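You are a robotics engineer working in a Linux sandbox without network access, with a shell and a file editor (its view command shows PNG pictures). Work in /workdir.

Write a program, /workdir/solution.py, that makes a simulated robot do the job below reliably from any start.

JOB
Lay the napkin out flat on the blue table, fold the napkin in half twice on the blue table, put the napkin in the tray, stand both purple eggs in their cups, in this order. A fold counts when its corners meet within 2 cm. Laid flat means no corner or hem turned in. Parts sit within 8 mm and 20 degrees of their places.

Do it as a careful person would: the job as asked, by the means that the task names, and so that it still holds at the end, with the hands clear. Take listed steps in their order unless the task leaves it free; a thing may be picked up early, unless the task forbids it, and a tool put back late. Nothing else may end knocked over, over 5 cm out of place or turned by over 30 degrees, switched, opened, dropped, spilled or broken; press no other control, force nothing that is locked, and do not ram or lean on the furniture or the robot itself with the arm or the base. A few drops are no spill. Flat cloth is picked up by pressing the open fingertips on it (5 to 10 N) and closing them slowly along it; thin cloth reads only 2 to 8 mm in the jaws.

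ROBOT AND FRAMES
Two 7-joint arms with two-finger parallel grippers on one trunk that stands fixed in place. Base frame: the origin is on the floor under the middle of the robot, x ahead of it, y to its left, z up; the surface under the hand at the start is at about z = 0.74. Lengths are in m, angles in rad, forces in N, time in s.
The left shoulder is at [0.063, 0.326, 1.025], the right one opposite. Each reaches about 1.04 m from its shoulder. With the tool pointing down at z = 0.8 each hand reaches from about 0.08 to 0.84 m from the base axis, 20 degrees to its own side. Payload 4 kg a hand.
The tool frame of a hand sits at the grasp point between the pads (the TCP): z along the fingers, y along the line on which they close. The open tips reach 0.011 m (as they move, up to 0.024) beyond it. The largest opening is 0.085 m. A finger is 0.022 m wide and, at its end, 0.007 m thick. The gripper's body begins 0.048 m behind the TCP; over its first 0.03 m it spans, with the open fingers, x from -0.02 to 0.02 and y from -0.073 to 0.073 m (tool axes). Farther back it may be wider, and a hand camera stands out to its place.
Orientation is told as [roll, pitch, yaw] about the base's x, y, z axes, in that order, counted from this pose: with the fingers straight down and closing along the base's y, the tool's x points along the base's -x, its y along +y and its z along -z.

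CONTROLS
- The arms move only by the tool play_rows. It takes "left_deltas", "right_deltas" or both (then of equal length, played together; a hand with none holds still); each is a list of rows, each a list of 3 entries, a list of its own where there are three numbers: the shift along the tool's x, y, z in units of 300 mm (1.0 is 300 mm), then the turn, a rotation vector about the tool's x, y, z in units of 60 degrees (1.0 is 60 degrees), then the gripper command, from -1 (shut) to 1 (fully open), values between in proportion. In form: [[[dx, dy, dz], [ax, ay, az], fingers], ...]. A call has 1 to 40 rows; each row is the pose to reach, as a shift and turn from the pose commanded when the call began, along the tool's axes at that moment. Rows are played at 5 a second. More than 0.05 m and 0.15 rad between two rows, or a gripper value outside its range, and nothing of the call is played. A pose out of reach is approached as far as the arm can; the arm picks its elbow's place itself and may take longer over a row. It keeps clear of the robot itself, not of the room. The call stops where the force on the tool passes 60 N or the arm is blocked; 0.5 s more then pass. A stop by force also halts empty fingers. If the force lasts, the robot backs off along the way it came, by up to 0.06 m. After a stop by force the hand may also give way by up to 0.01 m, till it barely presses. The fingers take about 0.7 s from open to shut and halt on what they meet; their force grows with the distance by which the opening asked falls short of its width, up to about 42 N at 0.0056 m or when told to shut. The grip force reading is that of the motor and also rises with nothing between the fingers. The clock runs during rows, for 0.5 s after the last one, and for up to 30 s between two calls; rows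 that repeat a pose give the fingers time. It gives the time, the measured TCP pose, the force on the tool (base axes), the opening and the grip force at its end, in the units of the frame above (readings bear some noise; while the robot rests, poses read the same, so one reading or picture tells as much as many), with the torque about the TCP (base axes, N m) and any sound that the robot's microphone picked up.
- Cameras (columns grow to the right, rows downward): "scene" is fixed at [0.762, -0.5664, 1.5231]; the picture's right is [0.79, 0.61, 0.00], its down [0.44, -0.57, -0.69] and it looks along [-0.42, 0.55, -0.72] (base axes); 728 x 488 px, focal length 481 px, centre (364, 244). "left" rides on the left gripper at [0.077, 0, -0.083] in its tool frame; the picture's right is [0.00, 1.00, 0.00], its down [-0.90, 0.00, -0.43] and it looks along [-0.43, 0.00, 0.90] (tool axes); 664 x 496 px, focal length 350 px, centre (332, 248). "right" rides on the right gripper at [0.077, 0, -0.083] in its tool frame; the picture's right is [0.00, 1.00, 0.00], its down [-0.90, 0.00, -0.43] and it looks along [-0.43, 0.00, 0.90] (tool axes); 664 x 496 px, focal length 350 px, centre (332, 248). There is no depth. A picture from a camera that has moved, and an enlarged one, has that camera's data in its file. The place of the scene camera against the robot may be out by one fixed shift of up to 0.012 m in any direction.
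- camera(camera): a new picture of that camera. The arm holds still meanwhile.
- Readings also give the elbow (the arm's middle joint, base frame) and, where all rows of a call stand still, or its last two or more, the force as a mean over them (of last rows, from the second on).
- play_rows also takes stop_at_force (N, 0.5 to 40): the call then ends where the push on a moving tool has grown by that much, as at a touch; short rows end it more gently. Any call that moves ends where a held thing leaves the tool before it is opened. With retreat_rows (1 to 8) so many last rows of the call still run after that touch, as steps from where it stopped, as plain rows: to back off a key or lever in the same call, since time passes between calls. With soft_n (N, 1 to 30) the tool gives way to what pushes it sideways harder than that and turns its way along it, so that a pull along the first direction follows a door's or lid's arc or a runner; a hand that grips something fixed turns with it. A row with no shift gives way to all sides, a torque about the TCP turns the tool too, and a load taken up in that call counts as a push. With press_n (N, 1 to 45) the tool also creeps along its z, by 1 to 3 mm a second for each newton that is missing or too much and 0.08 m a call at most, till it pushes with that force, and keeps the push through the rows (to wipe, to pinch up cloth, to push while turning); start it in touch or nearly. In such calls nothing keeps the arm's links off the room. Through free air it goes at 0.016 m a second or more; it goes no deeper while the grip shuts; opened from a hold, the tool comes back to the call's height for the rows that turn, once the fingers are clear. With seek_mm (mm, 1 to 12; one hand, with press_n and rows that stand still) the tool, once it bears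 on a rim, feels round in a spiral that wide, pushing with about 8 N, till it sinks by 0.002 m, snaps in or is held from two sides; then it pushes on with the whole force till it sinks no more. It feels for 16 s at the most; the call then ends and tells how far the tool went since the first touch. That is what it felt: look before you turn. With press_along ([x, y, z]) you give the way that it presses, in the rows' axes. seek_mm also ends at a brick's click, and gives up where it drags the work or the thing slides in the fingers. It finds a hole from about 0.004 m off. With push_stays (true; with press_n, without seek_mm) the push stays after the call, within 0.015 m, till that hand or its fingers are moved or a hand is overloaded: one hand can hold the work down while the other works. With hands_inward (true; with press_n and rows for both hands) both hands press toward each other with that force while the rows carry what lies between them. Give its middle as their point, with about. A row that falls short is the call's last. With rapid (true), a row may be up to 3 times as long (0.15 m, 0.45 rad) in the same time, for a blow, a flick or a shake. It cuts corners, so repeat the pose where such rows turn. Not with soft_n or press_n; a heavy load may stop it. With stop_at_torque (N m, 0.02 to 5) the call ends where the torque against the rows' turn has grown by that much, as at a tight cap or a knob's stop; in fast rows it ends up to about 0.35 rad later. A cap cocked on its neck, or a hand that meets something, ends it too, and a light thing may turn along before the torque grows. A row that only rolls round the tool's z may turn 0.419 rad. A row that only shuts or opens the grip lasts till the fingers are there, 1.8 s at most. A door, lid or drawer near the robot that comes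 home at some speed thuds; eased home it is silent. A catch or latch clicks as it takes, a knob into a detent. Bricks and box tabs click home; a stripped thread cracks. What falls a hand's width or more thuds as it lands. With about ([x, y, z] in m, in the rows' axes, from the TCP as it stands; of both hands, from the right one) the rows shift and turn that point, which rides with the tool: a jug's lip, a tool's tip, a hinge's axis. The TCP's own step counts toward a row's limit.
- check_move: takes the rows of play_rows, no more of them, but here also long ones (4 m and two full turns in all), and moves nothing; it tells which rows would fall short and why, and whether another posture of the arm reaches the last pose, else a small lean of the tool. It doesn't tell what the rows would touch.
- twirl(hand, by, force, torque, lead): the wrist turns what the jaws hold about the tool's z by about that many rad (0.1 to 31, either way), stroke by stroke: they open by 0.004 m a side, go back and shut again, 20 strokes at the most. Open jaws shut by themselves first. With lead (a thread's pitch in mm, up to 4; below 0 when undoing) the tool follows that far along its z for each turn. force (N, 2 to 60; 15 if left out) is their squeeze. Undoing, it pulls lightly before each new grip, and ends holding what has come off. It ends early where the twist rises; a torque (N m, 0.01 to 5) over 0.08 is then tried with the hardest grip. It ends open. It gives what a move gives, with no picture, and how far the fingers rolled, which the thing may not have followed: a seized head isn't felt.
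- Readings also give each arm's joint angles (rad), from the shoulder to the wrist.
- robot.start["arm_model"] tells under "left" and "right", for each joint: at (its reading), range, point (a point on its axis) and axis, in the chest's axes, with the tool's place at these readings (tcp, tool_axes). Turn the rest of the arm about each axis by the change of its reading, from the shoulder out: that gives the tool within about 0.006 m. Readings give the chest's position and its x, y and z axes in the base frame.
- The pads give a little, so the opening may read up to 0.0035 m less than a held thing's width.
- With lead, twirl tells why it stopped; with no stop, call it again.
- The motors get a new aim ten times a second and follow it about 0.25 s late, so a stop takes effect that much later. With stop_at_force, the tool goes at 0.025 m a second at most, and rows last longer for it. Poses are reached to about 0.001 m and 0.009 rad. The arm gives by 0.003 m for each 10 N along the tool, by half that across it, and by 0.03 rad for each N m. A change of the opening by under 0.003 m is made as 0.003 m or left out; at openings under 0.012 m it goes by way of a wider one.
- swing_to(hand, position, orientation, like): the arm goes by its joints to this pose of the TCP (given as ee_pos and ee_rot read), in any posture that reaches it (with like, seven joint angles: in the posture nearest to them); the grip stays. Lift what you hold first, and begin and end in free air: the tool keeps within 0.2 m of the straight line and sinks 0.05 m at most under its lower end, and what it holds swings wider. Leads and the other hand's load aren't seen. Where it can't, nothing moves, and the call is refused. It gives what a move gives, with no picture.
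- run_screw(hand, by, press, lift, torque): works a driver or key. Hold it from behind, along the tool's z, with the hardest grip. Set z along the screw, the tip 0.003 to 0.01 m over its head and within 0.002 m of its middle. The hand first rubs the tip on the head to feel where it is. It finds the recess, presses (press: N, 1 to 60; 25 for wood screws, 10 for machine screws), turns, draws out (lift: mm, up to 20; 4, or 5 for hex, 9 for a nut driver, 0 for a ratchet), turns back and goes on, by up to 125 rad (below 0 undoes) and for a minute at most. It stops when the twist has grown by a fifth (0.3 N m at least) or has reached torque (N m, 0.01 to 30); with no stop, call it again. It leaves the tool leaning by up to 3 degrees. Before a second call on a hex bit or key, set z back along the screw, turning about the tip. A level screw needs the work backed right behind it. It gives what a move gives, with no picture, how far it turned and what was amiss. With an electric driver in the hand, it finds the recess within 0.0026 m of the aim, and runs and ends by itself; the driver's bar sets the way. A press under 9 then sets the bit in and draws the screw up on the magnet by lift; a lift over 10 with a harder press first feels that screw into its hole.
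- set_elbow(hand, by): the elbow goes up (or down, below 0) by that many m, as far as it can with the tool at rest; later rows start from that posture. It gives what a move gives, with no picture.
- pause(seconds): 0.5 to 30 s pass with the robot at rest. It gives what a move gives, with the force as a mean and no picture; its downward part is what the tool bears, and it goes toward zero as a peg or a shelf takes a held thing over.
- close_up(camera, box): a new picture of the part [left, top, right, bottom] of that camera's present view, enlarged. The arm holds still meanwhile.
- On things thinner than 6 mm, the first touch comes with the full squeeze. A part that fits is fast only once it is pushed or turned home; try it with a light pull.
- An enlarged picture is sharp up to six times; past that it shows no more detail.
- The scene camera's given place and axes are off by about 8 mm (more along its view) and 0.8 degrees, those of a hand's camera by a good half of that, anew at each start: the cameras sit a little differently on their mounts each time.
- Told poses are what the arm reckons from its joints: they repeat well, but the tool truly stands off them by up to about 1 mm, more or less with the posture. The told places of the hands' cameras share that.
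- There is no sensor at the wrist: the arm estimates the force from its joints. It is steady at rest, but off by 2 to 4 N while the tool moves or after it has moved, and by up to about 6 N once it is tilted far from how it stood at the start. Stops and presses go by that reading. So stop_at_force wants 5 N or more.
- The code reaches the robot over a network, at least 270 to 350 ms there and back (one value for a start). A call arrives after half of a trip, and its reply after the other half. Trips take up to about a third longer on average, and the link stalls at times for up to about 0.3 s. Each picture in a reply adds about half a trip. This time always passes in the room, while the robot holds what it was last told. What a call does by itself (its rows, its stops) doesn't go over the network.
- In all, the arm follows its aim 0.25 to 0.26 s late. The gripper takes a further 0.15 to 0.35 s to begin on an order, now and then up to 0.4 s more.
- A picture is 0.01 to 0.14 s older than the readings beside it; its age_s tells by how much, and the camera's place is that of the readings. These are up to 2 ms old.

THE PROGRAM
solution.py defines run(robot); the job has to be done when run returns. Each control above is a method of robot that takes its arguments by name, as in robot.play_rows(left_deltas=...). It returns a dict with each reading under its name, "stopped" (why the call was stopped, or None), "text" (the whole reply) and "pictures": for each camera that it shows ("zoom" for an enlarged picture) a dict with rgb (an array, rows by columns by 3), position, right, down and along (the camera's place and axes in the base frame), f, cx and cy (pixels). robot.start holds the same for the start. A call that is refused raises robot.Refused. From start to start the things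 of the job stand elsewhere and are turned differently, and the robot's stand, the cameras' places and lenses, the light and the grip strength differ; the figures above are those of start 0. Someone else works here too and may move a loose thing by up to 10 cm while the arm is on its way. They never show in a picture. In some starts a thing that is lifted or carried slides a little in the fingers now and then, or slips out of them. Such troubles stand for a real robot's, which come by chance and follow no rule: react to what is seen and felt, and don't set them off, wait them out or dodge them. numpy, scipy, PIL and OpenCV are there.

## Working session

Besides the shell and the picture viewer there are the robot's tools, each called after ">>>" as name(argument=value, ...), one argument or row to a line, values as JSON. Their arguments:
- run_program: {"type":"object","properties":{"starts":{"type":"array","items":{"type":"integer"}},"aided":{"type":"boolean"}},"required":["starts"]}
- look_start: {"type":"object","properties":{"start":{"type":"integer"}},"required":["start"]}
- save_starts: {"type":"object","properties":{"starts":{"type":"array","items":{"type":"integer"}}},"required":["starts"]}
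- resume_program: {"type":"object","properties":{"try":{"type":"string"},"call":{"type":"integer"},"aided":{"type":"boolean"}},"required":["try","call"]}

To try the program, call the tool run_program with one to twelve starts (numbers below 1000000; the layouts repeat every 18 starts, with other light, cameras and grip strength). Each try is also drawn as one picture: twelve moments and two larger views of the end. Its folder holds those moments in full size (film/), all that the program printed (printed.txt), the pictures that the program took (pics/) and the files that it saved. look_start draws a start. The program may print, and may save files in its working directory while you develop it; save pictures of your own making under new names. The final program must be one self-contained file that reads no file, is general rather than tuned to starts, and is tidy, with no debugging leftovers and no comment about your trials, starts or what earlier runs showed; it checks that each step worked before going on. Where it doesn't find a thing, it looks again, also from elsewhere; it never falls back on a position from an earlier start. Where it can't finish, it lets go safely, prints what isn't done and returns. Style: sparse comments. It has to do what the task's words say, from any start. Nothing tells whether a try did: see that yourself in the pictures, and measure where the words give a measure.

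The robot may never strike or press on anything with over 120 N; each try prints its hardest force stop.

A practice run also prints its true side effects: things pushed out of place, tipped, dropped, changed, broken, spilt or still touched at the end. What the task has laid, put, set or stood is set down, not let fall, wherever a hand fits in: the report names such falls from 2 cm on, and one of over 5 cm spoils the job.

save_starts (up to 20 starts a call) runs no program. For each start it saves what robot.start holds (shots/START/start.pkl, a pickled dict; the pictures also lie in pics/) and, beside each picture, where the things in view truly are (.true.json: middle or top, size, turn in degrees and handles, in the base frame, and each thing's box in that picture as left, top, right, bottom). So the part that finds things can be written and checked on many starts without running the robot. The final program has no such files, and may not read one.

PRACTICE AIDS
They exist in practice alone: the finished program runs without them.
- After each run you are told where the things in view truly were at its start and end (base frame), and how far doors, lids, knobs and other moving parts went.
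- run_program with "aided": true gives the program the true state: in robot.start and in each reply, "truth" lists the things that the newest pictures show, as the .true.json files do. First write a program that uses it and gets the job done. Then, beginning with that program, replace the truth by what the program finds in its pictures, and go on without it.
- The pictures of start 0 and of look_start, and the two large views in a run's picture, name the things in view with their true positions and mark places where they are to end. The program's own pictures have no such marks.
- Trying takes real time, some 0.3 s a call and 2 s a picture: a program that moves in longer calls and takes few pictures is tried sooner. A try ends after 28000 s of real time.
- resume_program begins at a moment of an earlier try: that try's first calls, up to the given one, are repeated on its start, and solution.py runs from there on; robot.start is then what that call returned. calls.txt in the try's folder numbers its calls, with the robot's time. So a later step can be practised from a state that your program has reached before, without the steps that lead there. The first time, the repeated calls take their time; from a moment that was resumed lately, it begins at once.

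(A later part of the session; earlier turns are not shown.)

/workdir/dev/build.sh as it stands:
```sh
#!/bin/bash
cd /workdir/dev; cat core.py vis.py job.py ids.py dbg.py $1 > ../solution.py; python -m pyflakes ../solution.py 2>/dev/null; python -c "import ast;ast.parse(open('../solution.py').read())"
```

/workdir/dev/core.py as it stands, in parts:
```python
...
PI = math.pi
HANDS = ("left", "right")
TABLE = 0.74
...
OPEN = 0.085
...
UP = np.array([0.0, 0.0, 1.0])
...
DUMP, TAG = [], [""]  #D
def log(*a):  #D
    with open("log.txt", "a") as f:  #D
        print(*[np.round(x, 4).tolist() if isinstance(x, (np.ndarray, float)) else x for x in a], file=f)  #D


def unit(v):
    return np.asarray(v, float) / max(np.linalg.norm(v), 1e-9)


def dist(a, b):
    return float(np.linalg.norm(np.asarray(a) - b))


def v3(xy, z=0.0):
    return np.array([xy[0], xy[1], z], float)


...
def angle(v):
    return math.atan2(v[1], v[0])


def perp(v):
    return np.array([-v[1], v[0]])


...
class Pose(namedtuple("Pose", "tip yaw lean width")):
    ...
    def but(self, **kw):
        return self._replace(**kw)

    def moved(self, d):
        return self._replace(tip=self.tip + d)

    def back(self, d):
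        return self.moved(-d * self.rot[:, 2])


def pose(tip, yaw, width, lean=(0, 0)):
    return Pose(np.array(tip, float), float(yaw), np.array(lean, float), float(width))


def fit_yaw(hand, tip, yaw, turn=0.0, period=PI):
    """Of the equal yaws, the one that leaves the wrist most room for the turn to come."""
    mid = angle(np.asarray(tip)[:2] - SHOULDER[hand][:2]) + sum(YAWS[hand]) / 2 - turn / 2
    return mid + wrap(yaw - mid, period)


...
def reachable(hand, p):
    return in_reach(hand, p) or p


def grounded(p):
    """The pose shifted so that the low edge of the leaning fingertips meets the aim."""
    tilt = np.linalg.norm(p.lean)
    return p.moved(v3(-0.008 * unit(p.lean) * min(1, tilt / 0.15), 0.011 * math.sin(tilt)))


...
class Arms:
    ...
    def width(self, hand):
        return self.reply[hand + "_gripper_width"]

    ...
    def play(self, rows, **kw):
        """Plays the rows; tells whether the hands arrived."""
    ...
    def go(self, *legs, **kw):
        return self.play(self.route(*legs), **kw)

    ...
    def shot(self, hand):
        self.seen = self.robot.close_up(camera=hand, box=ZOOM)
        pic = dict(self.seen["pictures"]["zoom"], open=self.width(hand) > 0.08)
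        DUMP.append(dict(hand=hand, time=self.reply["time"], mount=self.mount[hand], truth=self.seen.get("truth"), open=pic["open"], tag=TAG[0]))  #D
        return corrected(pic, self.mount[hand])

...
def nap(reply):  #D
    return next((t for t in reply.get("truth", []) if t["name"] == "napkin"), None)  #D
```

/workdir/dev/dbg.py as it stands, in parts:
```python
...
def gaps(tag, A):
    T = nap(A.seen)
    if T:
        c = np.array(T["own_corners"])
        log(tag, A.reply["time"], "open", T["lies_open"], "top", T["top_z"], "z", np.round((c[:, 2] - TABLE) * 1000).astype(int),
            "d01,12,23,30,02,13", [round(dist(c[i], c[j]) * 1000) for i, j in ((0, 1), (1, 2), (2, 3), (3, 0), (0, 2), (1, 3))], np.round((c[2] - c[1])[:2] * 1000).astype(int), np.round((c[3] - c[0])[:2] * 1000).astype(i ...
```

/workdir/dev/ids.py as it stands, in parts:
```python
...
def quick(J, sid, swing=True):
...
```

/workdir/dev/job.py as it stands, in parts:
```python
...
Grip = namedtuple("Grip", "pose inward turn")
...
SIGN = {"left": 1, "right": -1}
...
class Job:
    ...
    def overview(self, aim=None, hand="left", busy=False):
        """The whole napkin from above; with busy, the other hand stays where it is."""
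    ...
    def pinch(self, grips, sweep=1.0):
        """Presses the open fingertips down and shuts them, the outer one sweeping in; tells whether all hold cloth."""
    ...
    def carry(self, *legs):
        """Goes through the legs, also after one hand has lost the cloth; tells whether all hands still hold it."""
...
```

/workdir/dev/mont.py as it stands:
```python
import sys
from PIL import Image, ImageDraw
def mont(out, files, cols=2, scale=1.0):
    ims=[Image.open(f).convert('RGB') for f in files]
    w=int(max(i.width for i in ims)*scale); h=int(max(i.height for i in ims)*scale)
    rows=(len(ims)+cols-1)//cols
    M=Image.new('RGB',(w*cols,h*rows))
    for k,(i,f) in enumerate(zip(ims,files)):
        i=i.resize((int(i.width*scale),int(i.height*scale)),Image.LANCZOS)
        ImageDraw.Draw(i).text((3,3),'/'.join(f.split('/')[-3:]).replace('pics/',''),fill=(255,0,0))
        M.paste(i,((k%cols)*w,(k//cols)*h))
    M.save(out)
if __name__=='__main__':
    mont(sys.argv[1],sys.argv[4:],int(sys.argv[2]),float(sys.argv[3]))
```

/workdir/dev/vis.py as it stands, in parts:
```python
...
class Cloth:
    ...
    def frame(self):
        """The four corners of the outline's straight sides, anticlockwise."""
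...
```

>>> resume_program(
  try="021_start3",
  call=93,
  aided=true,
)

```text
start 3: the program ran to its end; ended at 308 s after 16 calls; force stops 0; side effects: none; picture: runs/026_start3/film.png
truly, at the start (base frame, m): napkin middle [0.646, 0.212, 0.756], its own corners [[0.609, 0.199, 0.741], [0.552, 0.261, 0.751], [0.631, 0.321, 0.741], [0.769, 0.108, 0.742]], 32% lying open; blue table top [0.697, 0.348, 0.74], turned 90.0 degrees; breakfast tray top [0.552, -0.13, 0.745], turned -90.0 degrees; purple egg middle [0.442, -0.31, 0.761], turned -150.0 degrees; purple egg middle [0.77, -0.296, 0.761], turned 133.0 degrees; tray middle [0.552, -0.13, 0.75], turned -90.0 degrees; green iced cake middle [0.517, 0.55, 0.752], turned -175.0 degrees; drying stand middle [0.587, -0.315, 0.747], turned -180.0 degrees; double egg cup middle [0.675, -0.13, 0.76], turned 90.0 degrees; pink cake box right side middle [0.55, 0.642, 0.741], turned to 0.0 degrees (shut 90.0, open 0.0); pink cake box right front ear middle [0.46, 0.642, 0.741], turned to -0.0 degrees (shut 90.0, open 0.0); pink cake box right back ear middle [0.638, 0.642, 0.741], turned to 0.0 degrees (shut 90.0, open 0.0); pink cake box right lid wing middle [0.724, 0.652, 0.741], turned to 0.0 degrees (shut 90.0, open 0.0)
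truly, at the end (base frame, m): napkin middle [0.467, 0.206, 0.744], its own corners [[0.562, 0.282, 0.742], [0.558, 0.283, 0.741], [0.538, 0.291, 0.741], [0.549, 0.288, 0.749]], 25% lying open; blue table top [0.697, 0.348, 0.74], turned 90.0 degrees; breakfast tray top [0.552, -0.13, 0.745], turned -90.0 degrees; purple egg middle [0.442, -0.31, 0.761], turned -150.0 degrees; purple egg middle [0.77, -0.296, 0.761], turned 133.0 degrees; tray middle [0.552, -0.13, 0.75], turned -90.0 degrees; drying stand middle [0.587, -0.315, 0.747], turned -180.0 degrees; double egg cup middle [0.675, -0.13, 0.76], turned 90.0 degrees
truly, parts that move: pink cake box right side turns from 90 (shut) to 0 (open) degrees: 0 at the start, 0 to 0 on the way, 0 at the end; pink cake box right front ear turns from 90 (shut) to 0 (open) degrees: -0 at the start, -0 to -0 on the way, -0 at the end; pink cake box right back ear turns from 90 (shut) to 0 (open) degrees: 0 at the start, 0 to 0 on the way, 0 at the end; pink cake box right lid wing turns from 90 (shut) to 0 (open) degrees: 0 at the start, 0 to 0 on the way, 0 at the end
```

```bash
cd /workdir/runs; grep -hv "^overview" 025_start6/log.txt 026_start3/log.txt | cut -c1-150; python ../dev/mont.py /workdir/w/m.png 4 0.55 $(ls 025_start6/pics/*.png | tail -6 | sed -n '1,2p;5,6p') $(ls 026_start3/pics/*.png | tail -6| sed -n '1,2p;5,6p')
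```

```text
start 153.1 open 0.51 top 0.751 z [1, 1, 1, 3] d01,12,23,30,02,13 [353, 9, 353, 9, 362, 344] [-5, 8] [-8, 4]
  pinch 168.0 [('left', [0.02, 0.04], 4.14, 0.0036), ('right', [-0.19, -0.28], 4.14, 0.0028)]
hang [[2, 10, 18], [3, 16, 19], [-19, 26, 26], [8, 18, 40]] spread 31 [0.0032, 0.0028]
laid [[162, 10, 2], [161, 14, 1], [131, 26, 2], [145, 19, 5]] spread 35 [0.0032, 0.0028]
drag 40 [[162, 14, 2], [161, 19, 1], [130, 30, 2], [144, 22, 5]] spread 36 [0.0032, 0.0028]
drag 90 [[162, 13, 2], [161, 18, 1], [131, 30, 2], [144, 21, 5]] spread 35 [0.0032, 0.0028]
free [[166, 10, 2], [165, 15, 1], [135, 27, 3], [149, 18, 4]] spread 35 [0.0252, 0.0248]
FOLD2 190.6 open 0.25 top 0.769 z [2, 1, 3, 4] d01,12,23,30,02,13 [5, 32, 17, 19, 35, 17] [-30, 12] [-17, 8]
start 269.6 open 0.51 top 0.752 z [1, 1, 4, 9] d01,12,23,30,02,13 [352, 7, 354, 10, 359, 347] [-6, 3] [-4, 4]
  pinch 284.2 [('left', [0.03, 0.04], 4.16, 0.0032), ('right', [-0.19, -0.28], 4.16, 0.0028)]
hang [[10, 8, 22], [-8, 13, 23], [-11, 16, 23], [16, 19, 39]] spread 32 [0.0032, 0.0028]
laid [[159, 13, 2], [155, 13, 2], [135, 22, 1], [145, 20, 8]] spread 26 [0.0032, 0.0028]
drag 40 [[159, 15, 2], [155, 16, 2], [134, 24, 1], [145, 22, 8]] spread 27 [0.0032, 0.0028]
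drag 90 [[158, 15, 2], [154, 16, 2], [134, 24, 1], [144, 22, 8]] spread 26 [0.0032, 0.0028]
free [[158, 12, 2], [154, 13, 1], [134, 21, 1], [145, 18, 9]] spread 26 [0.0252, 0.0248]
FOLD2 307.0 open 0.25 top 0.768 z [2, 1, 1, 9] d01,12,23,30,02,13 [4, 22, 14, 16, 26, 13] [-20, 8] [-13, 6]
```

```bash
cd /workdir/dev; cat > e15.py <<'EOF'


def main(robot):
    J = Job(robot); A = J.arms
    t = A.reply["time"]
    quick(J, 6 if t < 200 else 3 if t < 269 else 7, False)
    cloth = J.overview()
    f = cloth.frame()
    i = min(range(4), key=lambda i: (f[i][1] + f[i - 1][1] - f[i][0] - f[i - 1][0]) + 10 * (dist(f[i], f[i - 1]) > 0.25))
    ends = {"left": f[i], "right": f[i - 1]}
    goal = {"left": f[i - 3], "right": f[i - 2]}
    n = unit(ends["left"] - ends["right"]); u = perp(n)
    lean = {"left": 0.05, "right": 0.33}
    bite = (-0.005, 0.038)
    def truth(tag, cam="left"):
        TAG[0] = tag
        A.shot(cam); T = nap(A.seen); c = np.array(T["own_corners"])
        q = np.stack([(c[:, :2] - goal["left"]) @ u, (c[:, :2] - goal["left"]) @ n, c[:, 2] - TABLE], 1)
        log(tag, np.round(q * 1000).astype(int).tolist(), "spread", round(1000 * max(dist(p, q) for p in c for q in c)), [A.width(h) for h in HANDS])
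        return c
    def G(h, p, z, w, tilt=0):
        q = grounded(reachable(h, pose(v3(p - SIGN[h] * n * 0.017, TABLE + z), fit_yaw(h, p, angle(n) + PI, 0, 2 * PI), w, SIGN[h] * n * lean[h])))
        return q.but(lean=q.lean - u * tilt)
    truth("start")
    J.pinch({h: Grip(G(h, ends[h] + u * np.mean(bite), 0.001, bite[1] - bite[0], 0.05), u, 0) for h in HANDS})
    def at(t, z):
        return {h: G(h, ends[h] + u * 0.038 + (goal[h] - ends[h] - u * 0.074) * t, z, 0) for h in HANDS}
    J.carry(*[(at(t, z), 0.025) for t, z in ((0.08, 0.04), (0.25, 0.09), (0.5, 0.11), (0.75, 0.085), (0.9, 0.045))], (at(1, 0.010), 0.015))
    truth("carried")
    A.play([{h: A.at[h].but(width=OPEN) for h in HANDS}] * 3)
    truth("opened")
    def up(tag):
        A.go(({h: A.at[h].back(0.1).but(width=A.at[h].width) for h in HANDS}, 0.02)); truth(tag)
    def sweep(back, w, wait=0):
        S = {h: G(h, goal[h] - u * back, 0.004, 0, 0.03) for h in HANDS}
        A.go(({h: A.at[h].moved(0.035 * UP) for h in HANDS}, 0.02), ({h: S[h].moved(0.04 * UP) for h in HANDS}, 0.02, 5), (S, 0.015))
        now = dict(A.at)
        A.play([now] * 4 + [{h: now[h].but(width=w * f).moved(v3(u) * w / 2 * f) for h in HANDS} for f in list(np.linspace(0.15, 1, 12)) + [1, 1]], press_n=6)
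        if wait:
            truth("pressed")
            A.reply = robot.pause(seconds=wait)
    sweep(0.06, OPEN); up("swept")
    A.reply = robot.pause(seconds=20); truth("waited")
    sweep(0.06, 0.048, 25); up("ironed")
    A.reply = robot.pause(seconds=10); truth("waited")
    J.overview()
    gaps("FOLD2", A)
EOF
./build.sh e15.py
```

```text
(no output)
```

>>> resume_program(
  try="021_start6",
  call=53,
  aided=true,
)

```text
start 6: the program ran to its end; ended at 259 s after 27 calls; force stops 0; side effects: none; picture: runs/027_start6/film.png
truly, at the start (base frame, m): napkin middle [0.6, 0.177, 0.758], its own corners [[0.583, 0.143, 0.74], [0.505, 0.174, 0.763], [0.535, 0.305, 0.741], [0.743, 0.147, 0.741]], 31% lying open; blue table top [0.647, 0.248, 0.74], turned 90.0 degrees; breakfast tray top [0.502, -0.23, 0.745], turned -90.0 degrees; purple egg middle [0.56, -0.408, 0.775], turned 86.0 degrees; purple egg middle [0.426, -0.396, 0.761], turned 177.0 degrees; tray middle [0.502, -0.23, 0.75], turned -90.0 degrees; double egg cup middle [0.625, -0.23, 0.76], turned 90.0 degrees; drying stand middle [0.594, -0.41, 0.747], turned 176.0 degrees; green iced cake middle [0.467, 0.45, 0.752], turned -175.0 degrees
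truly, at the end (base frame, m): napkin middle [0.437, 0.166, 0.743], its own corners [[0.421, 0.276, 0.752], [0.438, 0.281, 0.741], [0.433, 0.29, 0.742], [0.425, 0.284, 0.743]], 26% lying open; blue table top [0.647, 0.248, 0.74], turned 90.0 degrees; breakfast tray top [0.502, -0.23, 0.745], turned -90.0 degrees; purple egg middle [0.56, -0.408, 0.775], turned 86.0 degrees; purple egg middle [0.426, -0.396, 0.761], turned 177.0 degrees; tray middle [0.502, -0.23, 0.75], turned -90.0 degrees; double egg cup middle [0.625, -0.23, 0.76], turned 90.0 degrees; drying stand middle [0.594, -0.41, 0.747], turned 176.0 degrees
truly, parts that move: pink cake box right front ear turns from 90 (shut) to 0 (open) degrees: -0 at the start, -0 to -0 on the way, -0 at the end; pink cake box right side turns from 90 (shut) to 0 (open) degrees: 0 at the start, 0 to 0 on the way, 0 at the end; pink cake box right back ear turns from 90 (shut) to 0 (open) degrees: 0 at the start, 0 to 0 on the way, 0 at the end; pink cake box right lid wing turns from 90 (shut) to 0 (open) degrees: 0 at the start, 0 to 0 on the way, 0 at the end; pink cake box front wall turns from 90 (shut) to 0 (open) degrees: -0 at the start, -0 to -0 on the way, -0 at the end; pink cake box wall top turns from 90 (shut) to 0 (open) degrees: -0 at the start, -0 to -0 on the way, -0 at the end; pink cake box inner wall turns from 90 (shut) to 0 (open) degrees: 0 at the start, 0 to 0 on the way, 0 at the end; pink cake box back wall turns from 90 (shut) to 0 (open) degrees: -0 at the start, -0 to -0 on the way, -0 at the end
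```

>>> resume_program(
  try="021_start3",
  call=93,
  aided=true,
)

```text
start 3: the program ran to its end; ended at 374 s after 25 calls; force stops 0; side effects: none; picture: runs/028_start3/film.png
truly, at the start (base frame, m): napkin middle [0.646, 0.212, 0.756], its own corners [[0.609, 0.199, 0.741], [0.552, 0.261, 0.751], [0.631, 0.321, 0.741], [0.769, 0.108, 0.742]], 32% lying open; blue table top [0.697, 0.348, 0.74], turned 90.0 degrees; breakfast tray top [0.552, -0.13, 0.745], turned -90.0 degrees; purple egg middle [0.442, -0.31, 0.761], turned -150.0 degrees; purple egg middle [0.77, -0.296, 0.761], turned 133.0 degrees; tray middle [0.552, -0.13, 0.75], turned -90.0 degrees; green iced cake middle [0.517, 0.55, 0.752], turned -175.0 degrees; drying stand middle [0.587, -0.315, 0.747], turned -180.0 degrees; double egg cup middle [0.675, -0.13, 0.76], turned 90.0 degrees; pink cake box right side middle [0.55, 0.642, 0.741], turned to 0.0 degrees (shut 90.0, open 0.0); pink cake box right front ear middle [0.46, 0.642, 0.741], turned to -0.0 degrees (shut 90.0, open 0.0); pink cake box right back ear middle [0.638, 0.642, 0.741], turned to 0.0 degrees (shut 90.0, open 0.0); pink cake box right lid wing middle [0.724, 0.652, 0.741], turned to 0.0 degrees (shut 90.0, open 0.0)
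truly, at the end (base frame, m): napkin middle [0.514, 0.259, 0.743], its own corners [[0.494, 0.365, 0.747], [0.487, 0.373, 0.741], [0.483, 0.375, 0.744], [0.474, 0.368, 0.747]], 26% lying open; blue table top [0.697, 0.348, 0.74], turned 90.0 degrees; breakfast tray top [0.552, -0.13, 0.745], turned -90.0 degrees; purple egg middle [0.442, -0.31, 0.761], turned -150.0 degrees; purple egg middle [0.77, -0.296, 0.761], turned 133.0 degrees; tray middle [0.552, -0.13, 0.75], turned -90.0 degrees; drying stand middle [0.587, -0.315, 0.747], turned -180.0 degrees; double egg cup middle [0.675, -0.13, 0.76], turned 90.0 degrees
truly, parts that move: pink cake box right side turns from 90 (shut) to 0 (open) degrees: 0 at the start, 0 to 0 on the way, 0 at the end; pink cake box right front ear turns from 90 (shut) to 0 (open) degrees: -0 at the start, -0 to -0 on the way, -0 at the end; pink cake box right back ear turns from 90 (shut) to 0 (open) degrees: 0 at the start, 0 to 0 on the way, 0 at the end; pink cake box right lid wing turns from 90 (shut) to 0 (open) degrees: 0 at the start, 0 to 0 on the way, 0 at the end; pink cake box front wall turns from 90 (shut) to 0 (open) degrees: -0 at the start, -0 to -0 on the way, -0 at the end; pink cake box wall top turns from 90 (shut) to 0 (open) degrees: -0 at the start, -0 to -0 on the way, -0 at the end; pink cake box inner wall turns from 90 (shut) to 0 (open) degrees: 0 at the start, 0 to 0 on the way, 0 at the end; pink cake box back wall turns from 90 (shut) to 0 (open) degrees: -0 at the start, -0 to -0 on the way, -0 at the end
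```

```bash
cd /workdir/runs; grep -hv "^overview" 027_start6/log.txt 028_start3/log.txt | cut -c1-150; python ../dev/mont.py /workdir/w/m.png 4 0.55 $(ls 027_start6/pics/*.png | tail -8 | sed -n '1,3p;6p') $(ls 028_start3/pics/*.png | tail -8| sed -n '1,3p;6p')
```

```text
start [[-364, -1, 1], [-11, -7, 1], [-2, -3, 1], [-355, -2, 3]] spread 362 [0.0848, 0.0853]
  pinch 162.7 [('left', [0.05, 0.02], 4.11, 0.0056), ('right', [-0.15, -0.3], 4.12, 0.0056)]
carried [[-32, -7, 9], [-6, -5, 1], [3, -2, 2], [-31, -11, 38]] spread 51 [0.0024, 0.0036]
opened [[-22, -8, 17], [-5, -5, 1], [4, -2, 2], [5, -13, 3]] spread 31 [0.0848, 0.0853]
swept [[3, -15, 13], [-4, -2, 1], [3, 3, 2], [7, -6, 3]] spread 21 [0.0848, 0.0853]
waited [[3, -15, 13], [-4, -2, 1], [3, 3, 2], [7, -6, 3]] spread 21 [0.0848, 0.0853]
pressed [[8, -15, 11], [-3, -1, 0], [5, 3, 1], [9, -6, 2]] spread 21 [0.0491, 0.0489]
ironed [[8, -16, 12], [-4, -2, 1], [6, 2, 2], [9, -7, 3]] spread 21 [0.0484, 0.0484]
waited [[8, -16, 12], [-4, -2, 1], [6, 2, 2], [9, -7, 3]] spread 21 [0.0484, 0.0484]
FOLD2 257.8 open 0.26 top 0.757 z [12, 1, 2, 3] d01,12,23,30,02,13 [21, 10, 10, 13, 21, 13] [-5, 9] [4, 8]
start [[-358, -4, 1], [-6, -3, 1], [1, -3, 4], [-353, -3, 9]] spread 359 [0.0851, 0.0851]
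  pinch 279.8 [('left', [-0.0, 0.03], 4.15, 0.0024), ('right', [-0.14, -0.31], 4.16, 0.0035)]
carried [[-35, -11, 6], [-4, -6, 1], [1, -7, 4], [-34, -16, 21]] spread 40 [0.0024, 0.0035]
opened [[-29, -1, 16], [-4, -4, 1], [0, -3, 6], [-5, -18, 16]] spread 30 [0.0851, 0.0851]
swept [[-19, -5, 9], [-5, -2, 1], [-1, -2, 5], [2, -13, 7]] spread 22 [0.0851, 0.0851]
waited [[-19, -5, 9], [-5, -2, 1], [-1, -2, 5], [2, -13, 7]] spread 22 [0.0851, 0.0851]
pressed [[-20, -4, 8], [-9, -2, 0], [-4, -2, 1], [1, -11, 2]] spread 23 [0.0486, 0.0493]
ironed [[-18, -6, 7], [-8, -2, 1], [-4, -3, 4], [0, -14, 7]] spread 20 [0.0483, 0.0486]
waited [[-18, -6, 7], [-8, -2, 1], [-4, -3, 4], [0, -14, 7]] spread 20 [0.0483, 0.0486]
FOLD2 373.4 open 0.26 top 0.756 z [7, 1, 4, 7] d01,12,23,30,02,13 [12, 5, 12, 20, 15, 15] [-4, 2] [-20, 3]
```

```bash
cd /workdir/dev; ls; wc -l core.py vis.py job.py ids.py dbg.py e15.py; cat core.py
```

```text
base.py
build.sh
core.py
crop.py
cy.py
dbg.py
dv.py
e1.py
e10.py
e11.py
e12.py
e13.py
e14.py
e15.py
e2.py
e3.py
e4.py
e5.py
e6.py
e7.py
e8.py
e9.py
ids.py
job.py
job_old.py
lg.sh
m1.py
mock.py
mont.py
stack.py
t1.py
t2.py
t3.py
t4.py
t5.py
t6.py
tail.py
tops.py
util.py
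vis.py
vis0.py
  238 core.py
  196 vis.py
  292 job.py
   16 ids.py
   36 dbg.py
   47 e15.py
  825 total
import math
from collections import namedtuple

import cv2
import numpy as np
from scipy import ndimage, optimize
from scipy.spatial.transform import Rotation as Rot

PI = math.pi
HANDS = ("left", "right")
TABLE = 0.74
TIP = 0.024
OPEN = 0.085
SHOULDER = {"left": np.array([0.06, 0.33, 1.025]), "right": np.array([0.06, -0.33, 1.025])}
WRIST = 0.335
REACH = 0.705
YAWS = {"left": (0.3, 5.4), "right": (0.9, 6.0)}
POSTURE = {"left": [0.0, 0.45, -0.5, 1.45, 0.2, 1.35, -0.4], "right": [-0.1, 0.45, -0.5, 1.45, 0.2, 1.35, -0.4]}
FLIP = np.diag([-1.0, 1.0, -1.0])
UP = np.array([0.0, 0.0, 1.0])
EYE = np.array([0.077, 0.0, -0.083 - TIP])
GAZE = np.array([-0.18, 0.0, 0.984])
ZOOM = [125, 0, 539, 310]
FINGERS = [0.24, 0.27, 0.47, 0.95], [0.5, 0.09, 0.09, 0.4]
SIDE = 0.354
CHECK = SIDE / 24
TRAY = (0.33, 0.25)
RIM = 0.76
CUP_TOP, CUP_R, CUP_GAP = 0.775, 0.0225, 0.068


DUMP, TAG = [], [""]  #D
def log(*a):  #D
    with open("log.txt", "a") as f:  #D
        print(*[np.round(x, 4).tolist() if isinstance(x, (np.ndarray, float)) else x for x in a], file=f)  #D


def unit(v):
    return np.asarray(v, float) / max(np.linalg.norm(v), 1e-9)


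def dist(a, b):
    return float(np.linalg.norm(np.asarray(a) - b))


def v3(xy, z=0.0):
    return np.array([xy[0], xy[1], z], float)


def heading(a):
    return np.array([math.cos(a), math.sin(a)])


def angle(v):
    return math.atan2(v[1], v[0])


def perp(v):
    return np.array([-v[1], v[0]])


def cross(a, b):
    return a[..., 0] * b[..., 1] - a[..., 1] * b[..., 0]


def wrap(a, period=2 * PI):
    return (a + period / 2) % period - period / 2


class Pose(namedtuple("Pose", "tip yaw lean width")):
    """Place of the shut fingertips, unwrapped yaw, lean (toward the wrist, in rad) and opening."""

    @property
    def rot(self):
        return Rot.from_rotvec(v3(perp(self.lean))).as_matrix() @ Rot.from_rotvec(UP * self.yaw).as_matrix() @ FLIP

    @property
    def tcp(self):
        return self.tip - TIP * self.rot[:, 2]

    @property
    def wrist(self):
        return self.tip - WRIST * self.rot[:, 2]

    def but(self, **kw):
        return self._replace(**kw)

    def moved(self, d):
        return self._replace(tip=self.tip + d)

    def back(self, d):
        return self.moved(-d * self.rot[:, 2])


def pose(tip, yaw, width, lean=(0, 0)):
    return Pose(np.array(tip, float), float(yaw), np.array(lean, float), float(width))


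def fit_yaw(hand, tip, yaw, turn=0.0, period=PI):
    """Of the equal yaws, the one that leaves the wrist most room for the turn to come."""
    mid = angle(np.asarray(tip)[:2] - SHOULDER[hand][:2]) + sum(YAWS[hand]) / 2 - turn / 2
    return mid + wrap(yaw - mid, period)


def in_reach(hand, p, way=None):
    """The pose, leaned toward the shoulder (or along a given way) as far as the reach demands."""
    to = unit((SHOULDER[hand] - p.tip)[:2])
    way = to if way is None else way * np.sign(way @ to)
    for a in np.arange(0, 1.2, 0.01):
        q = p.but(lean=p.lean + a * way)
        if dist(q.wrist, SHOULDER[hand]) < REACH:
            return q
    return None


def reachable(hand, p):
    return in_reach(hand, p) or p


def grounded(p):
    """The pose shifted so that the low edge of the leaning fingertips meets the aim."""
    tilt = np.linalg.norm(p.lean)
    return p.moved(v3(-0.008 * unit(p.lean) * min(1, tilt / 0.15), 0.011 * math.sin(tilt)))


def aimed(hand, target, far, yaw=None, lean=(0, 0)):
    """A pose that has the target in the clear part of the hand's picture, that far from the camera."""
    to = unit((SHOULDER[hand] - target)[:2])
    for a in np.arange(0, 1.0, 0.02):
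        p = pose(target, fit_yaw(hand, target, PI, 0, 2 * PI) if yaw is None else yaw, OPEN, lean + a * to)
        p = p.moved(-p.rot @ (EYE + far * GAZE))
        if dist(p.wrist, SHOULDER[hand]) < REACH:
            break
    return p


def between(a, b, step=0.045, rows=1):
    """Rows from the poses a to the poses b, each a dict by hand."""
    need = max(max((dist(a[h].tip, b[h].tip) + TIP * dist(a[h].lean, b[h].lean)) / step,
                   math.hypot(a[h].yaw - b[h].yaw, dist(a[h].lean, b[h].lean)) / 0.13) for h in b)
    n = max(rows, math.ceil(need))
    return [{h: Pose(*(u + (v - u) * k / n for u, v in zip(a[h], b[h]))) for h in b} for k in range(1, n + 1)]


class Arms:
    def __init__(self, robot):
        self.robot, self.reply = robot, robot.start
        if "left_ee_pos" not in self.reply:  #D
            self.reply = robot.pause(seconds=0.5)  #D
        self.at, self.mount = {}, {h: np.zeros(6) for h in HANDS}
        for h in HANDS:
            w = self.width(h)
            j7 = self.reply[h + "_joint angles"][6]
            self.at[h] = pose([0, 0, 0], PI - j7 if h == "left" else PI + j7, 0 if w < 0.012 else min(w, OPEN))
            self.at[h] = self.measured(h)

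    def width(self, hand):
        return self.reply[hand + "_gripper_width"]

    def force(self, hand):
        return np.array(self.reply.get(hand + "_mean force", self.reply[hand + "_wrist_force"]))

    def measured(self, hand):
        R = Rot.from_euler("xyz", self.reply[hand + "_ee_rot"]).as_matrix()
        lean = unit(R[:2, 2]) * math.acos(min(R[2, 2], 1))
        yaw = angle((Rot.from_rotvec(-v3(perp(lean))).as_matrix() @ R)[:, 0])
        old = self.at[hand]
        return pose(self.reply[hand + "_ee_pos"] - TIP * R[:, 2], old.yaw + wrap(yaw - old.yaw), old.width, lean)

    def deltas(self, rows):
        out = {}
        for h in rows[0]:
            R, p = self.at[h].rot, self.at[h].tcp
            out[h + "_deltas"] = [[(R.T @ (r[h].tcp - p) / 0.3).tolist(),
                                   (Rot.from_matrix(R.T @ r[h].rot).as_rotvec() / (PI / 3)).tolist(),
                                   float(np.clip(2 * r[h].width / OPEN - 1, -1, 1))] for r in rows]
        return out

    def play(self, rows, **kw):
        """Plays the rows; tells whether the hands arrived."""
        while rows:
            n = next((i for i, r in enumerate(rows[:40]) if any(abs(r[h].yaw - self.at[h].yaw) > 2.2 for h in r)), 40)
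            part, rows = rows[:n], rows[n:]
            self.reply = self.robot.play_rows(**self.deltas(part), **kw)
            for ln in self.reply["text"].split("\n"):  #D
                if not ln.startswith(("time", "left_", "right_", "chest", "left joints", "right joints", "stops so far")):  #D
                    log("   !", self.reply["time"], ln[:200])  #D
            short = bool(self.reply["stopped"]) or "out of reach" in self.reply["text"]
            for h, p in part[-1].items():
                self.at[h] = p
                real = self.measured(h)
                if short or "press_n" in kw or dist(real.tip, p.tip) > 0.008:
                    self.at[h] = real
            if self.reply["stopped"] or any(dist(self.at[h].tip, p.tip) > 0.015 for h, p in part[-1].items()) and short:
                return False
            if rows:
                rows = between(self.at, rows[0]) + rows[1:]
        return True

    def route(self, *legs):
        """Rows through the legs, each a dict of poses by hand, or that with a step and a least number of rows."""
        rows, now = [], self.at
        for leg in legs:
            goal, *pace = leg if isinstance(leg, tuple) else (leg,)
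            rows += between(now, goal, *pace)
            now = goal
        return rows

    def go(self, *legs, **kw):
        return self.play(self.route(*legs), **kw)

    def travel(self, goals, *then, height=0.85):
        """Up, across and down to the goals."""
        up = {h: reachable(h, self.at[h].but(tip=v3(self.at[h].tip, max(self.at[h].tip[2], height)))) for h in goals}
        over = {h: reachable(h, p.but(tip=v3(p.tip, max(p.tip[2], height)))) for h, p in goals.items()}
        return self.go(*[leg for leg, end in ((up, self.at), (over, goals))
                         if any(dist(leg[h].tip, end[h].tip) > 1e-6 for h in goals)], goals, *then)

    def shot(self, hand):
        self.seen = self.robot.close_up(camera=hand, box=ZOOM)
        pic = dict(self.seen["pictures"]["zoom"], open=self.width(hand) > 0.08)
        DUMP.append(dict(hand=hand, time=self.reply["time"], mount=self.mount[hand], truth=self.seen.get("truth"), open=pic["open"], tag=TAG[0]))  #D
        return corrected(pic, self.mount[hand])

    def swing(self, hand, p):
        rpy = Rot.from_matrix(p.rot @ FLIP).as_euler("xyz")
        try:
            self.reply = self.robot.swing_to(hand=hand, position=p.tcp.tolist(), orientation=rpy.tolist(), like=POSTURE[hand])
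        except self.robot.Refused as e:
            log("refused", hand, str(e))  #D
            return self.go({hand: p})
        self.at[hand] = p.but(width=self.at[hand].width)
        self.at[hand] = self.measured(hand)
        log("swing", hand, self.reply["time"], self.reply[hand + "_joint angles"], self.reply["stopped"])  #D


def nap(reply):  #D
    return next((t for t in reply.get("truth", []) if t["name"] == "napkin"), None)  #D
```

```bash
cd /workdir/dev; cat vis.py
```

```text
def project(pic, pts):
    d = np.asarray(pts, float) - pic["position"]
    w = np.maximum(d @ pic["along"], 1e-6)
    return np.stack([d @ pic["right"] / w * pic["f"] + pic["cx"] - 0.5,
                     d @ pic["down"] / w * pic["f"] + pic["cy"] - 0.5], -1)


def onto(pic, uv, z):
    u, v = (np.asarray(uv, float) + 0.5 - [pic["cx"], pic["cy"]]).T / pic["f"]
    ray = np.multiply.outer(u, pic["right"]) + np.multiply.outer(v, pic["down"]) + pic["along"]
    return pic["position"][:2] + ray[..., :2] * (z - pic["position"][2]) / ray[..., 2:]


def corrected(pic, mount):
    told = np.stack([pic["right"], pic["down"], pic["along"]], 1)
    right, down, along = (told @ Rot.from_rotvec(mount[:3]).as_matrix()).T
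    return dict(pic, position=pic["position"] + told @ mount[3:], right=right, down=down, along=along)


class Plan:
    """A hand camera's picture laid onto a level plane; rows run along x, columns along y."""

    def __init__(self, pic, lo, hi, z, res=0.001):
        self.lo, self.res = np.array(lo, float), res
        self.grid = np.stack(np.meshgrid(np.arange(lo[0], hi[0], res), np.arange(lo[1], hi[1], res), indexing="ij"), -1)
        u, v = project(pic, np.insert(self.grid, 2, z, -1)).astype(np.float32).transpose(2, 0, 1)
        self.rgb = cv2.remap(pic["rgb"], u, v, cv2.INTER_LINEAR).astype(np.float32)
        rows, cols = pic["rgb"].shape[:2]
        fingers = np.interp(abs(u - pic["cx"]) / pic["f"], *FINGERS) if pic.get("open", True) else 0.05
        self.seen = (u > 0) & (v > 0) & (u < cols - 1) & (v < rows - 1) & ((v - pic["cy"]) / pic["f"] < fingers)
        r, _, b = cv2.GaussianBlur(self.rgb, (0, 0), 0.7).transpose(2, 0, 1)
        self.warm = (r - b) / (r + b + 8)

    def xy(self, rc):
        return self.lo + np.asarray(rc, float) * self.res

    def at(self, img, xy):
        rc = ((np.asarray(xy) - self.lo) / self.res).astype(np.float32).reshape(1, -1, 2)
        return cv2.remap(img.astype(np.float32), rc[..., 1], rc[..., 0], cv2.INTER_LINEAR).reshape(np.shape(xy)[:-1])

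    def disc(self, across):
        n = int(across / self.res) | 1
        return cv2.getStructuringElement(cv2.MORPH_ELLIPSE, (n, n))

    def opened(self, mask, across):
        return cv2.morphologyEx(mask.astype(np.uint8), cv2.MORPH_OPEN, self.disc(across)) > 0

    def blobs(self, mask, least):
        n, labels, stats, _ = cv2.connectedComponentsWithStats(mask.astype(np.uint8))
        return [labels == i for i in sorted(range(1, n), key=lambda i: -stats[i, 4]) if stats[i, 4] * self.res ** 2 > least]


def find_tray(pic):
    """Middle of the tray and the direction of its long side."""
    plan = Plan(pic, (0.1, -0.6), (0.9, 0.3), RIM, 0.002)
    wood = plan.seen & (plan.warm > 0.15) & (plan.rgb[..., 0] > plan.rgb[..., 1])
    for blob in plan.blobs(plan.opened(wood, 0.03), 0.04):
        box = cv2.boxPoints(cv2.minAreaRect(plan.grid[blob].astype(np.float32))).astype(float)
        short, long = sorted((box[1] - box[0], box[2] - box[1]), key=np.linalg.norm)
        if dist([np.linalg.norm(long), np.linalg.norm(short)], TRAY) < 0.03:
            return box.mean(0), unit(long) * np.sign(long[0])
    return None


def find_cups(pic, near, within):
    """Middles of the two cups' rims, the left one first."""
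    plan = Plan(pic, near - within - 0.07, near + within + 0.07, CUP_TOP)
    blue = np.log(cv2.GaussianBlur(plan.rgb[..., 2], (0, 0), 0.8) + 10)
    ways = np.array([heading(a) for a in np.arange(32) * PI / 16])

    def ring(way, r):
        return np.roll(blue, tuple(np.rint(-way * r / plan.res).astype(int)), (0, 1))

    score = sum(np.clip(ring(w, CUP_R) - np.maximum(ring(w, CUP_R - 0.004), ring(w, CUP_R + 0.004)), -0.05, 0.1) for w in ways) / 32
    score[cv2.erode(plan.seen.astype(np.uint8), plan.disc(0.056), borderValue=0) == 0] = 0
    peaks = np.argwhere((score == ndimage.maximum_filter(score, 15)) & (score > 0.015))
    pairs = [(p, q) for p in peaks for q in peaks if p[1] > q[1] and abs(dist(p, q) * plan.res - CUP_GAP) < 0.006]
    if not pairs:
        return None
    cups = plan.xy(max(pairs, key=lambda pq: min(score[tuple(pq[0])], score[tuple(pq[1])])))
    radii = CUP_R + np.arange(-0.003, 0.003, 0.0001)
    for k in (0, 1):
        ridge = sum(w * plan.at(blue, cups[k] + ways[:, None] * (radii + d)[:, None]) for w, d in ((2, 0), (-1, 0.003), (-1, -0.003)))
        rim = cups[k] + ways * radii[ridge.argmax(1), None]
        cups[k] = optimize.least_squares(lambda c: np.linalg.norm(rim - c[:2], axis=1) - c[2], [*cups[k], CUP_R],
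                                         loss="soft_l1", f_scale=0.0003).x[:2]
    return cups


def calibrate(views):
    """Mount errors of the hand cameras from views (hand, picture, the cups in it); also the cups and the misfit."""
    pixels = [project(pic, np.insert(cups, 2, CUP_TOP, 1)) for _, pic, cups in views]

    def misfit(x):
        mount, cups = dict(zip(HANDS, x[:12].reshape(2, 6))), x[12:].reshape(2, 2)
        off = [onto(corrected(pic, mount[h]), uv, CUP_TOP) - cups for (h, pic, _), uv in zip(views, pixels)]
        return np.concatenate([np.ravel([(d.mean(0) / 0.001, (d[0] - d[1]) / 0.0004) for d in off]),
                               x[:12] / np.tile([0.015] * 3 + [0.008] * 3, 2)])

    fit = optimize.least_squares(misfit, np.r_[np.zeros(12), views[-1][2].ravel()], loss="soft_l1", x_scale=0.01)
    return dict(zip(HANDS, fit.x[:12].reshape(2, 6))), fit.x[12:].reshape(2, 2), abs(fit.fun[:-12]).max()


def fit_line(pts):
    middle = pts.mean(0)
    _, s, axes = np.linalg.svd(pts - middle, full_matrices=False)
    return middle, axes[0], s[1] / math.sqrt(len(pts))


Corner = namedtuple("Corner", "p a b kind match")


class Cloth:
    """The napkin's outline in a plan, anticlockwise, a point to the millimetre."""

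    def __init__(self, plan, mask, known):
        self.plan, self.mask = plan, mask
        self.area = mask.sum() * plan.res ** 2
        self.middle = plan.grid[mask].mean(0)
        line = max(cv2.findContours(mask.astype(np.uint8), cv2.RETR_EXTERNAL, cv2.CHAIN_APPROX_NONE)[0], key=len)
        line = ndimage.gaussian_filter1d(plan.xy(line[:, 0, ::-1]), 1.0, axis=0, mode="wrap")
        line = np.vstack([line, line[:1]])
        run = np.r_[0, np.cumsum(np.linalg.norm(np.diff(line, axis=0), axis=1))]
        line = np.stack([np.interp(np.arange(0, run[-1], 0.001), run, k) for k in line.T], -1)
        self.line = line if cross(line, np.roll(line, -1, 0)).sum() > 0 else line[::-1]
        self.true = plan.at(cv2.erode(known.astype(np.uint8), plan.disc(0.008), borderValue=0), self.line) > 0.99
        self.whole = self.true.mean() > 0.995

    def weave(self, p, a, b, n):
        """How well n by n checks start at this corner, and how many of its two hem stripes are yellow."""
        g = (np.arange(3 * n) + 0.5) / 3
        best = (-1, 0)
        for scale in (0.92, 1.0, 1.1):
            v = self.plan.at(self.plan.warm, p + scale * CHECK * (g[:, None, None] * a + g[:, None] * b))
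            for i, j in ((0, 0), (0, 1), (1, 0), (1, 1)):
                model = np.array([0, 0.33, 1])[((g.astype(int) + i) % 2)[:, None] + (g.astype(int) + j) % 2]
                best = max(best, (float(unit((v - v.mean()).ravel()) @ unit((model - model.mean()).ravel())), i + j))
        return best

    def points(self):
        """The outline's pointed places, the likeliest true corners first."""
        c, n = self.line, len(self.line)
        a, b = np.roll(c, -14, 0) - c, np.roll(c, 14, 0) - c
        turn = np.arctan2(cross(a, b), (a * b).sum(1)) % (2 * PI)
        found = []
        for i in np.flatnonzero((turn == ndimage.minimum_filter1d(turn, 21, mode="wrap")) & (turn < 2.3)):
            sides = [(i + s * np.arange(3, 26)) % n for s in (1, -1)]
            (m, a, bend_a), (k, b, bend_b) = (fit_line(c[s]) for s in sides)
            a, b = a * np.sign(a @ (m - c[i])), b * np.sign(b @ (k - c[i]))
            if cross(a, b) > 0.5 and self.true[sides].all():
                p = m + a * cross(k - m, b) / cross(a, b)
                (small, kind), (large, same) = self.weave(p, a, b, 2), self.weave(p, a, b, 3)
                self.raw = getattr(self, "raw", []) + [(p, kind, small, large * (kind == same), a @ b, max(bend_a, bend_b), dist(p, c[i]))]  #D
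                faults = 0.6 * max(abs(a @ b) - 0.2, 0) + 200 * max(bend_a, bend_b, 0.0006) - 0.12 + 60 * max(dist(p, c[i]) - 0.003, 0)
                found.append(Corner(p, a, b, kind, 0.7 * small + 0.3 * large * (kind == same) - faults))
        return sorted(found, key=lambda k: -k.match)

    def frame(self):
        """The four corners of the outline's straight sides, anticlockwise."""
        box = cv2.boxPoints(cv2.minAreaRect(self.line.astype(np.float32))).astype(float)
        box = box if cross(box[1] - box[0], box[2] - box[1]) > 0 else box[::-1]
        sides = []
        for p, q in zip(box, np.roll(box, -1, 0)):
            along, depth = (self.line - p) @ unit(q - p), (self.line - p) @ perp(unit(q - p))
            sides.append(fit_line(self.line[(along > 0.03) & (along < dist(p, q) - 0.03) & (depth < 0.05)])[:2])
        return np.array([m + a * cross(k - m, b) / cross(a, b) for (m, a), (k, b) in zip(sides, sides[-1:] + sides)])

    def square(self):
        """The napkin's corners, anticlockwise, if it lies flat with no corner or hem turned in."""
        if not self.whole or self.area < 0.9 * SIDE ** 2:
            return None
        points = self.points()
        corners = [min(points, key=lambda k: dist(k.p, p)) for p in self.frame()]
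        square = np.array([k.p for k in corners])
        sides = np.roll(square, -1, 0) - square
        dent = np.min([(self.line - p) @ perp(unit(side)) for p, side in zip(square, sides)], 0).max()
        shortest, worst = np.linalg.norm(sides, axis=1).min(), min(k.match for k in corners)
        log("  square", float(self.area / SIDE ** 2), float(shortest), float(worst), float(dent), [k.kind for k in corners])  #D
        return square if self.area > 0.95 * SIDE ** 2 and shortest > 0.33 and worst > 0.5 and dent < 0.012 else None


def find_cloth(plan, known, near=None):
    """The checked cloth among the warm-coloured patches of the known part of the plan."""
    known = known & plan.seen
    if known.mean() < 0.1:
        return None
    table = np.percentile(plan.warm[known], 10)
    checks = abs(plan.warm - cv2.blur(plan.warm, plan.disc(0.03).shape)) > 0.08
    yellow = (plan.rgb[..., 1] > 1.4 * plan.rgb[..., 2]) & (plan.rgb[..., 0] > plan.rgb[..., 1])
    blobs = plan.blobs(plan.opened(known & (plan.warm > table + 0.17), 0.003), 0.001)
    blobs = [b for b in blobs if checks[b].mean() > 0.2 and yellow[b].mean() > 0.08]
    if near is not None:
        blobs.sort(key=lambda b: np.linalg.norm(plan.grid[b] - near, axis=1).min())
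    return Cloth(plan, ndimage.binary_fill_holes(blobs[0]), known) if blobs else None
```

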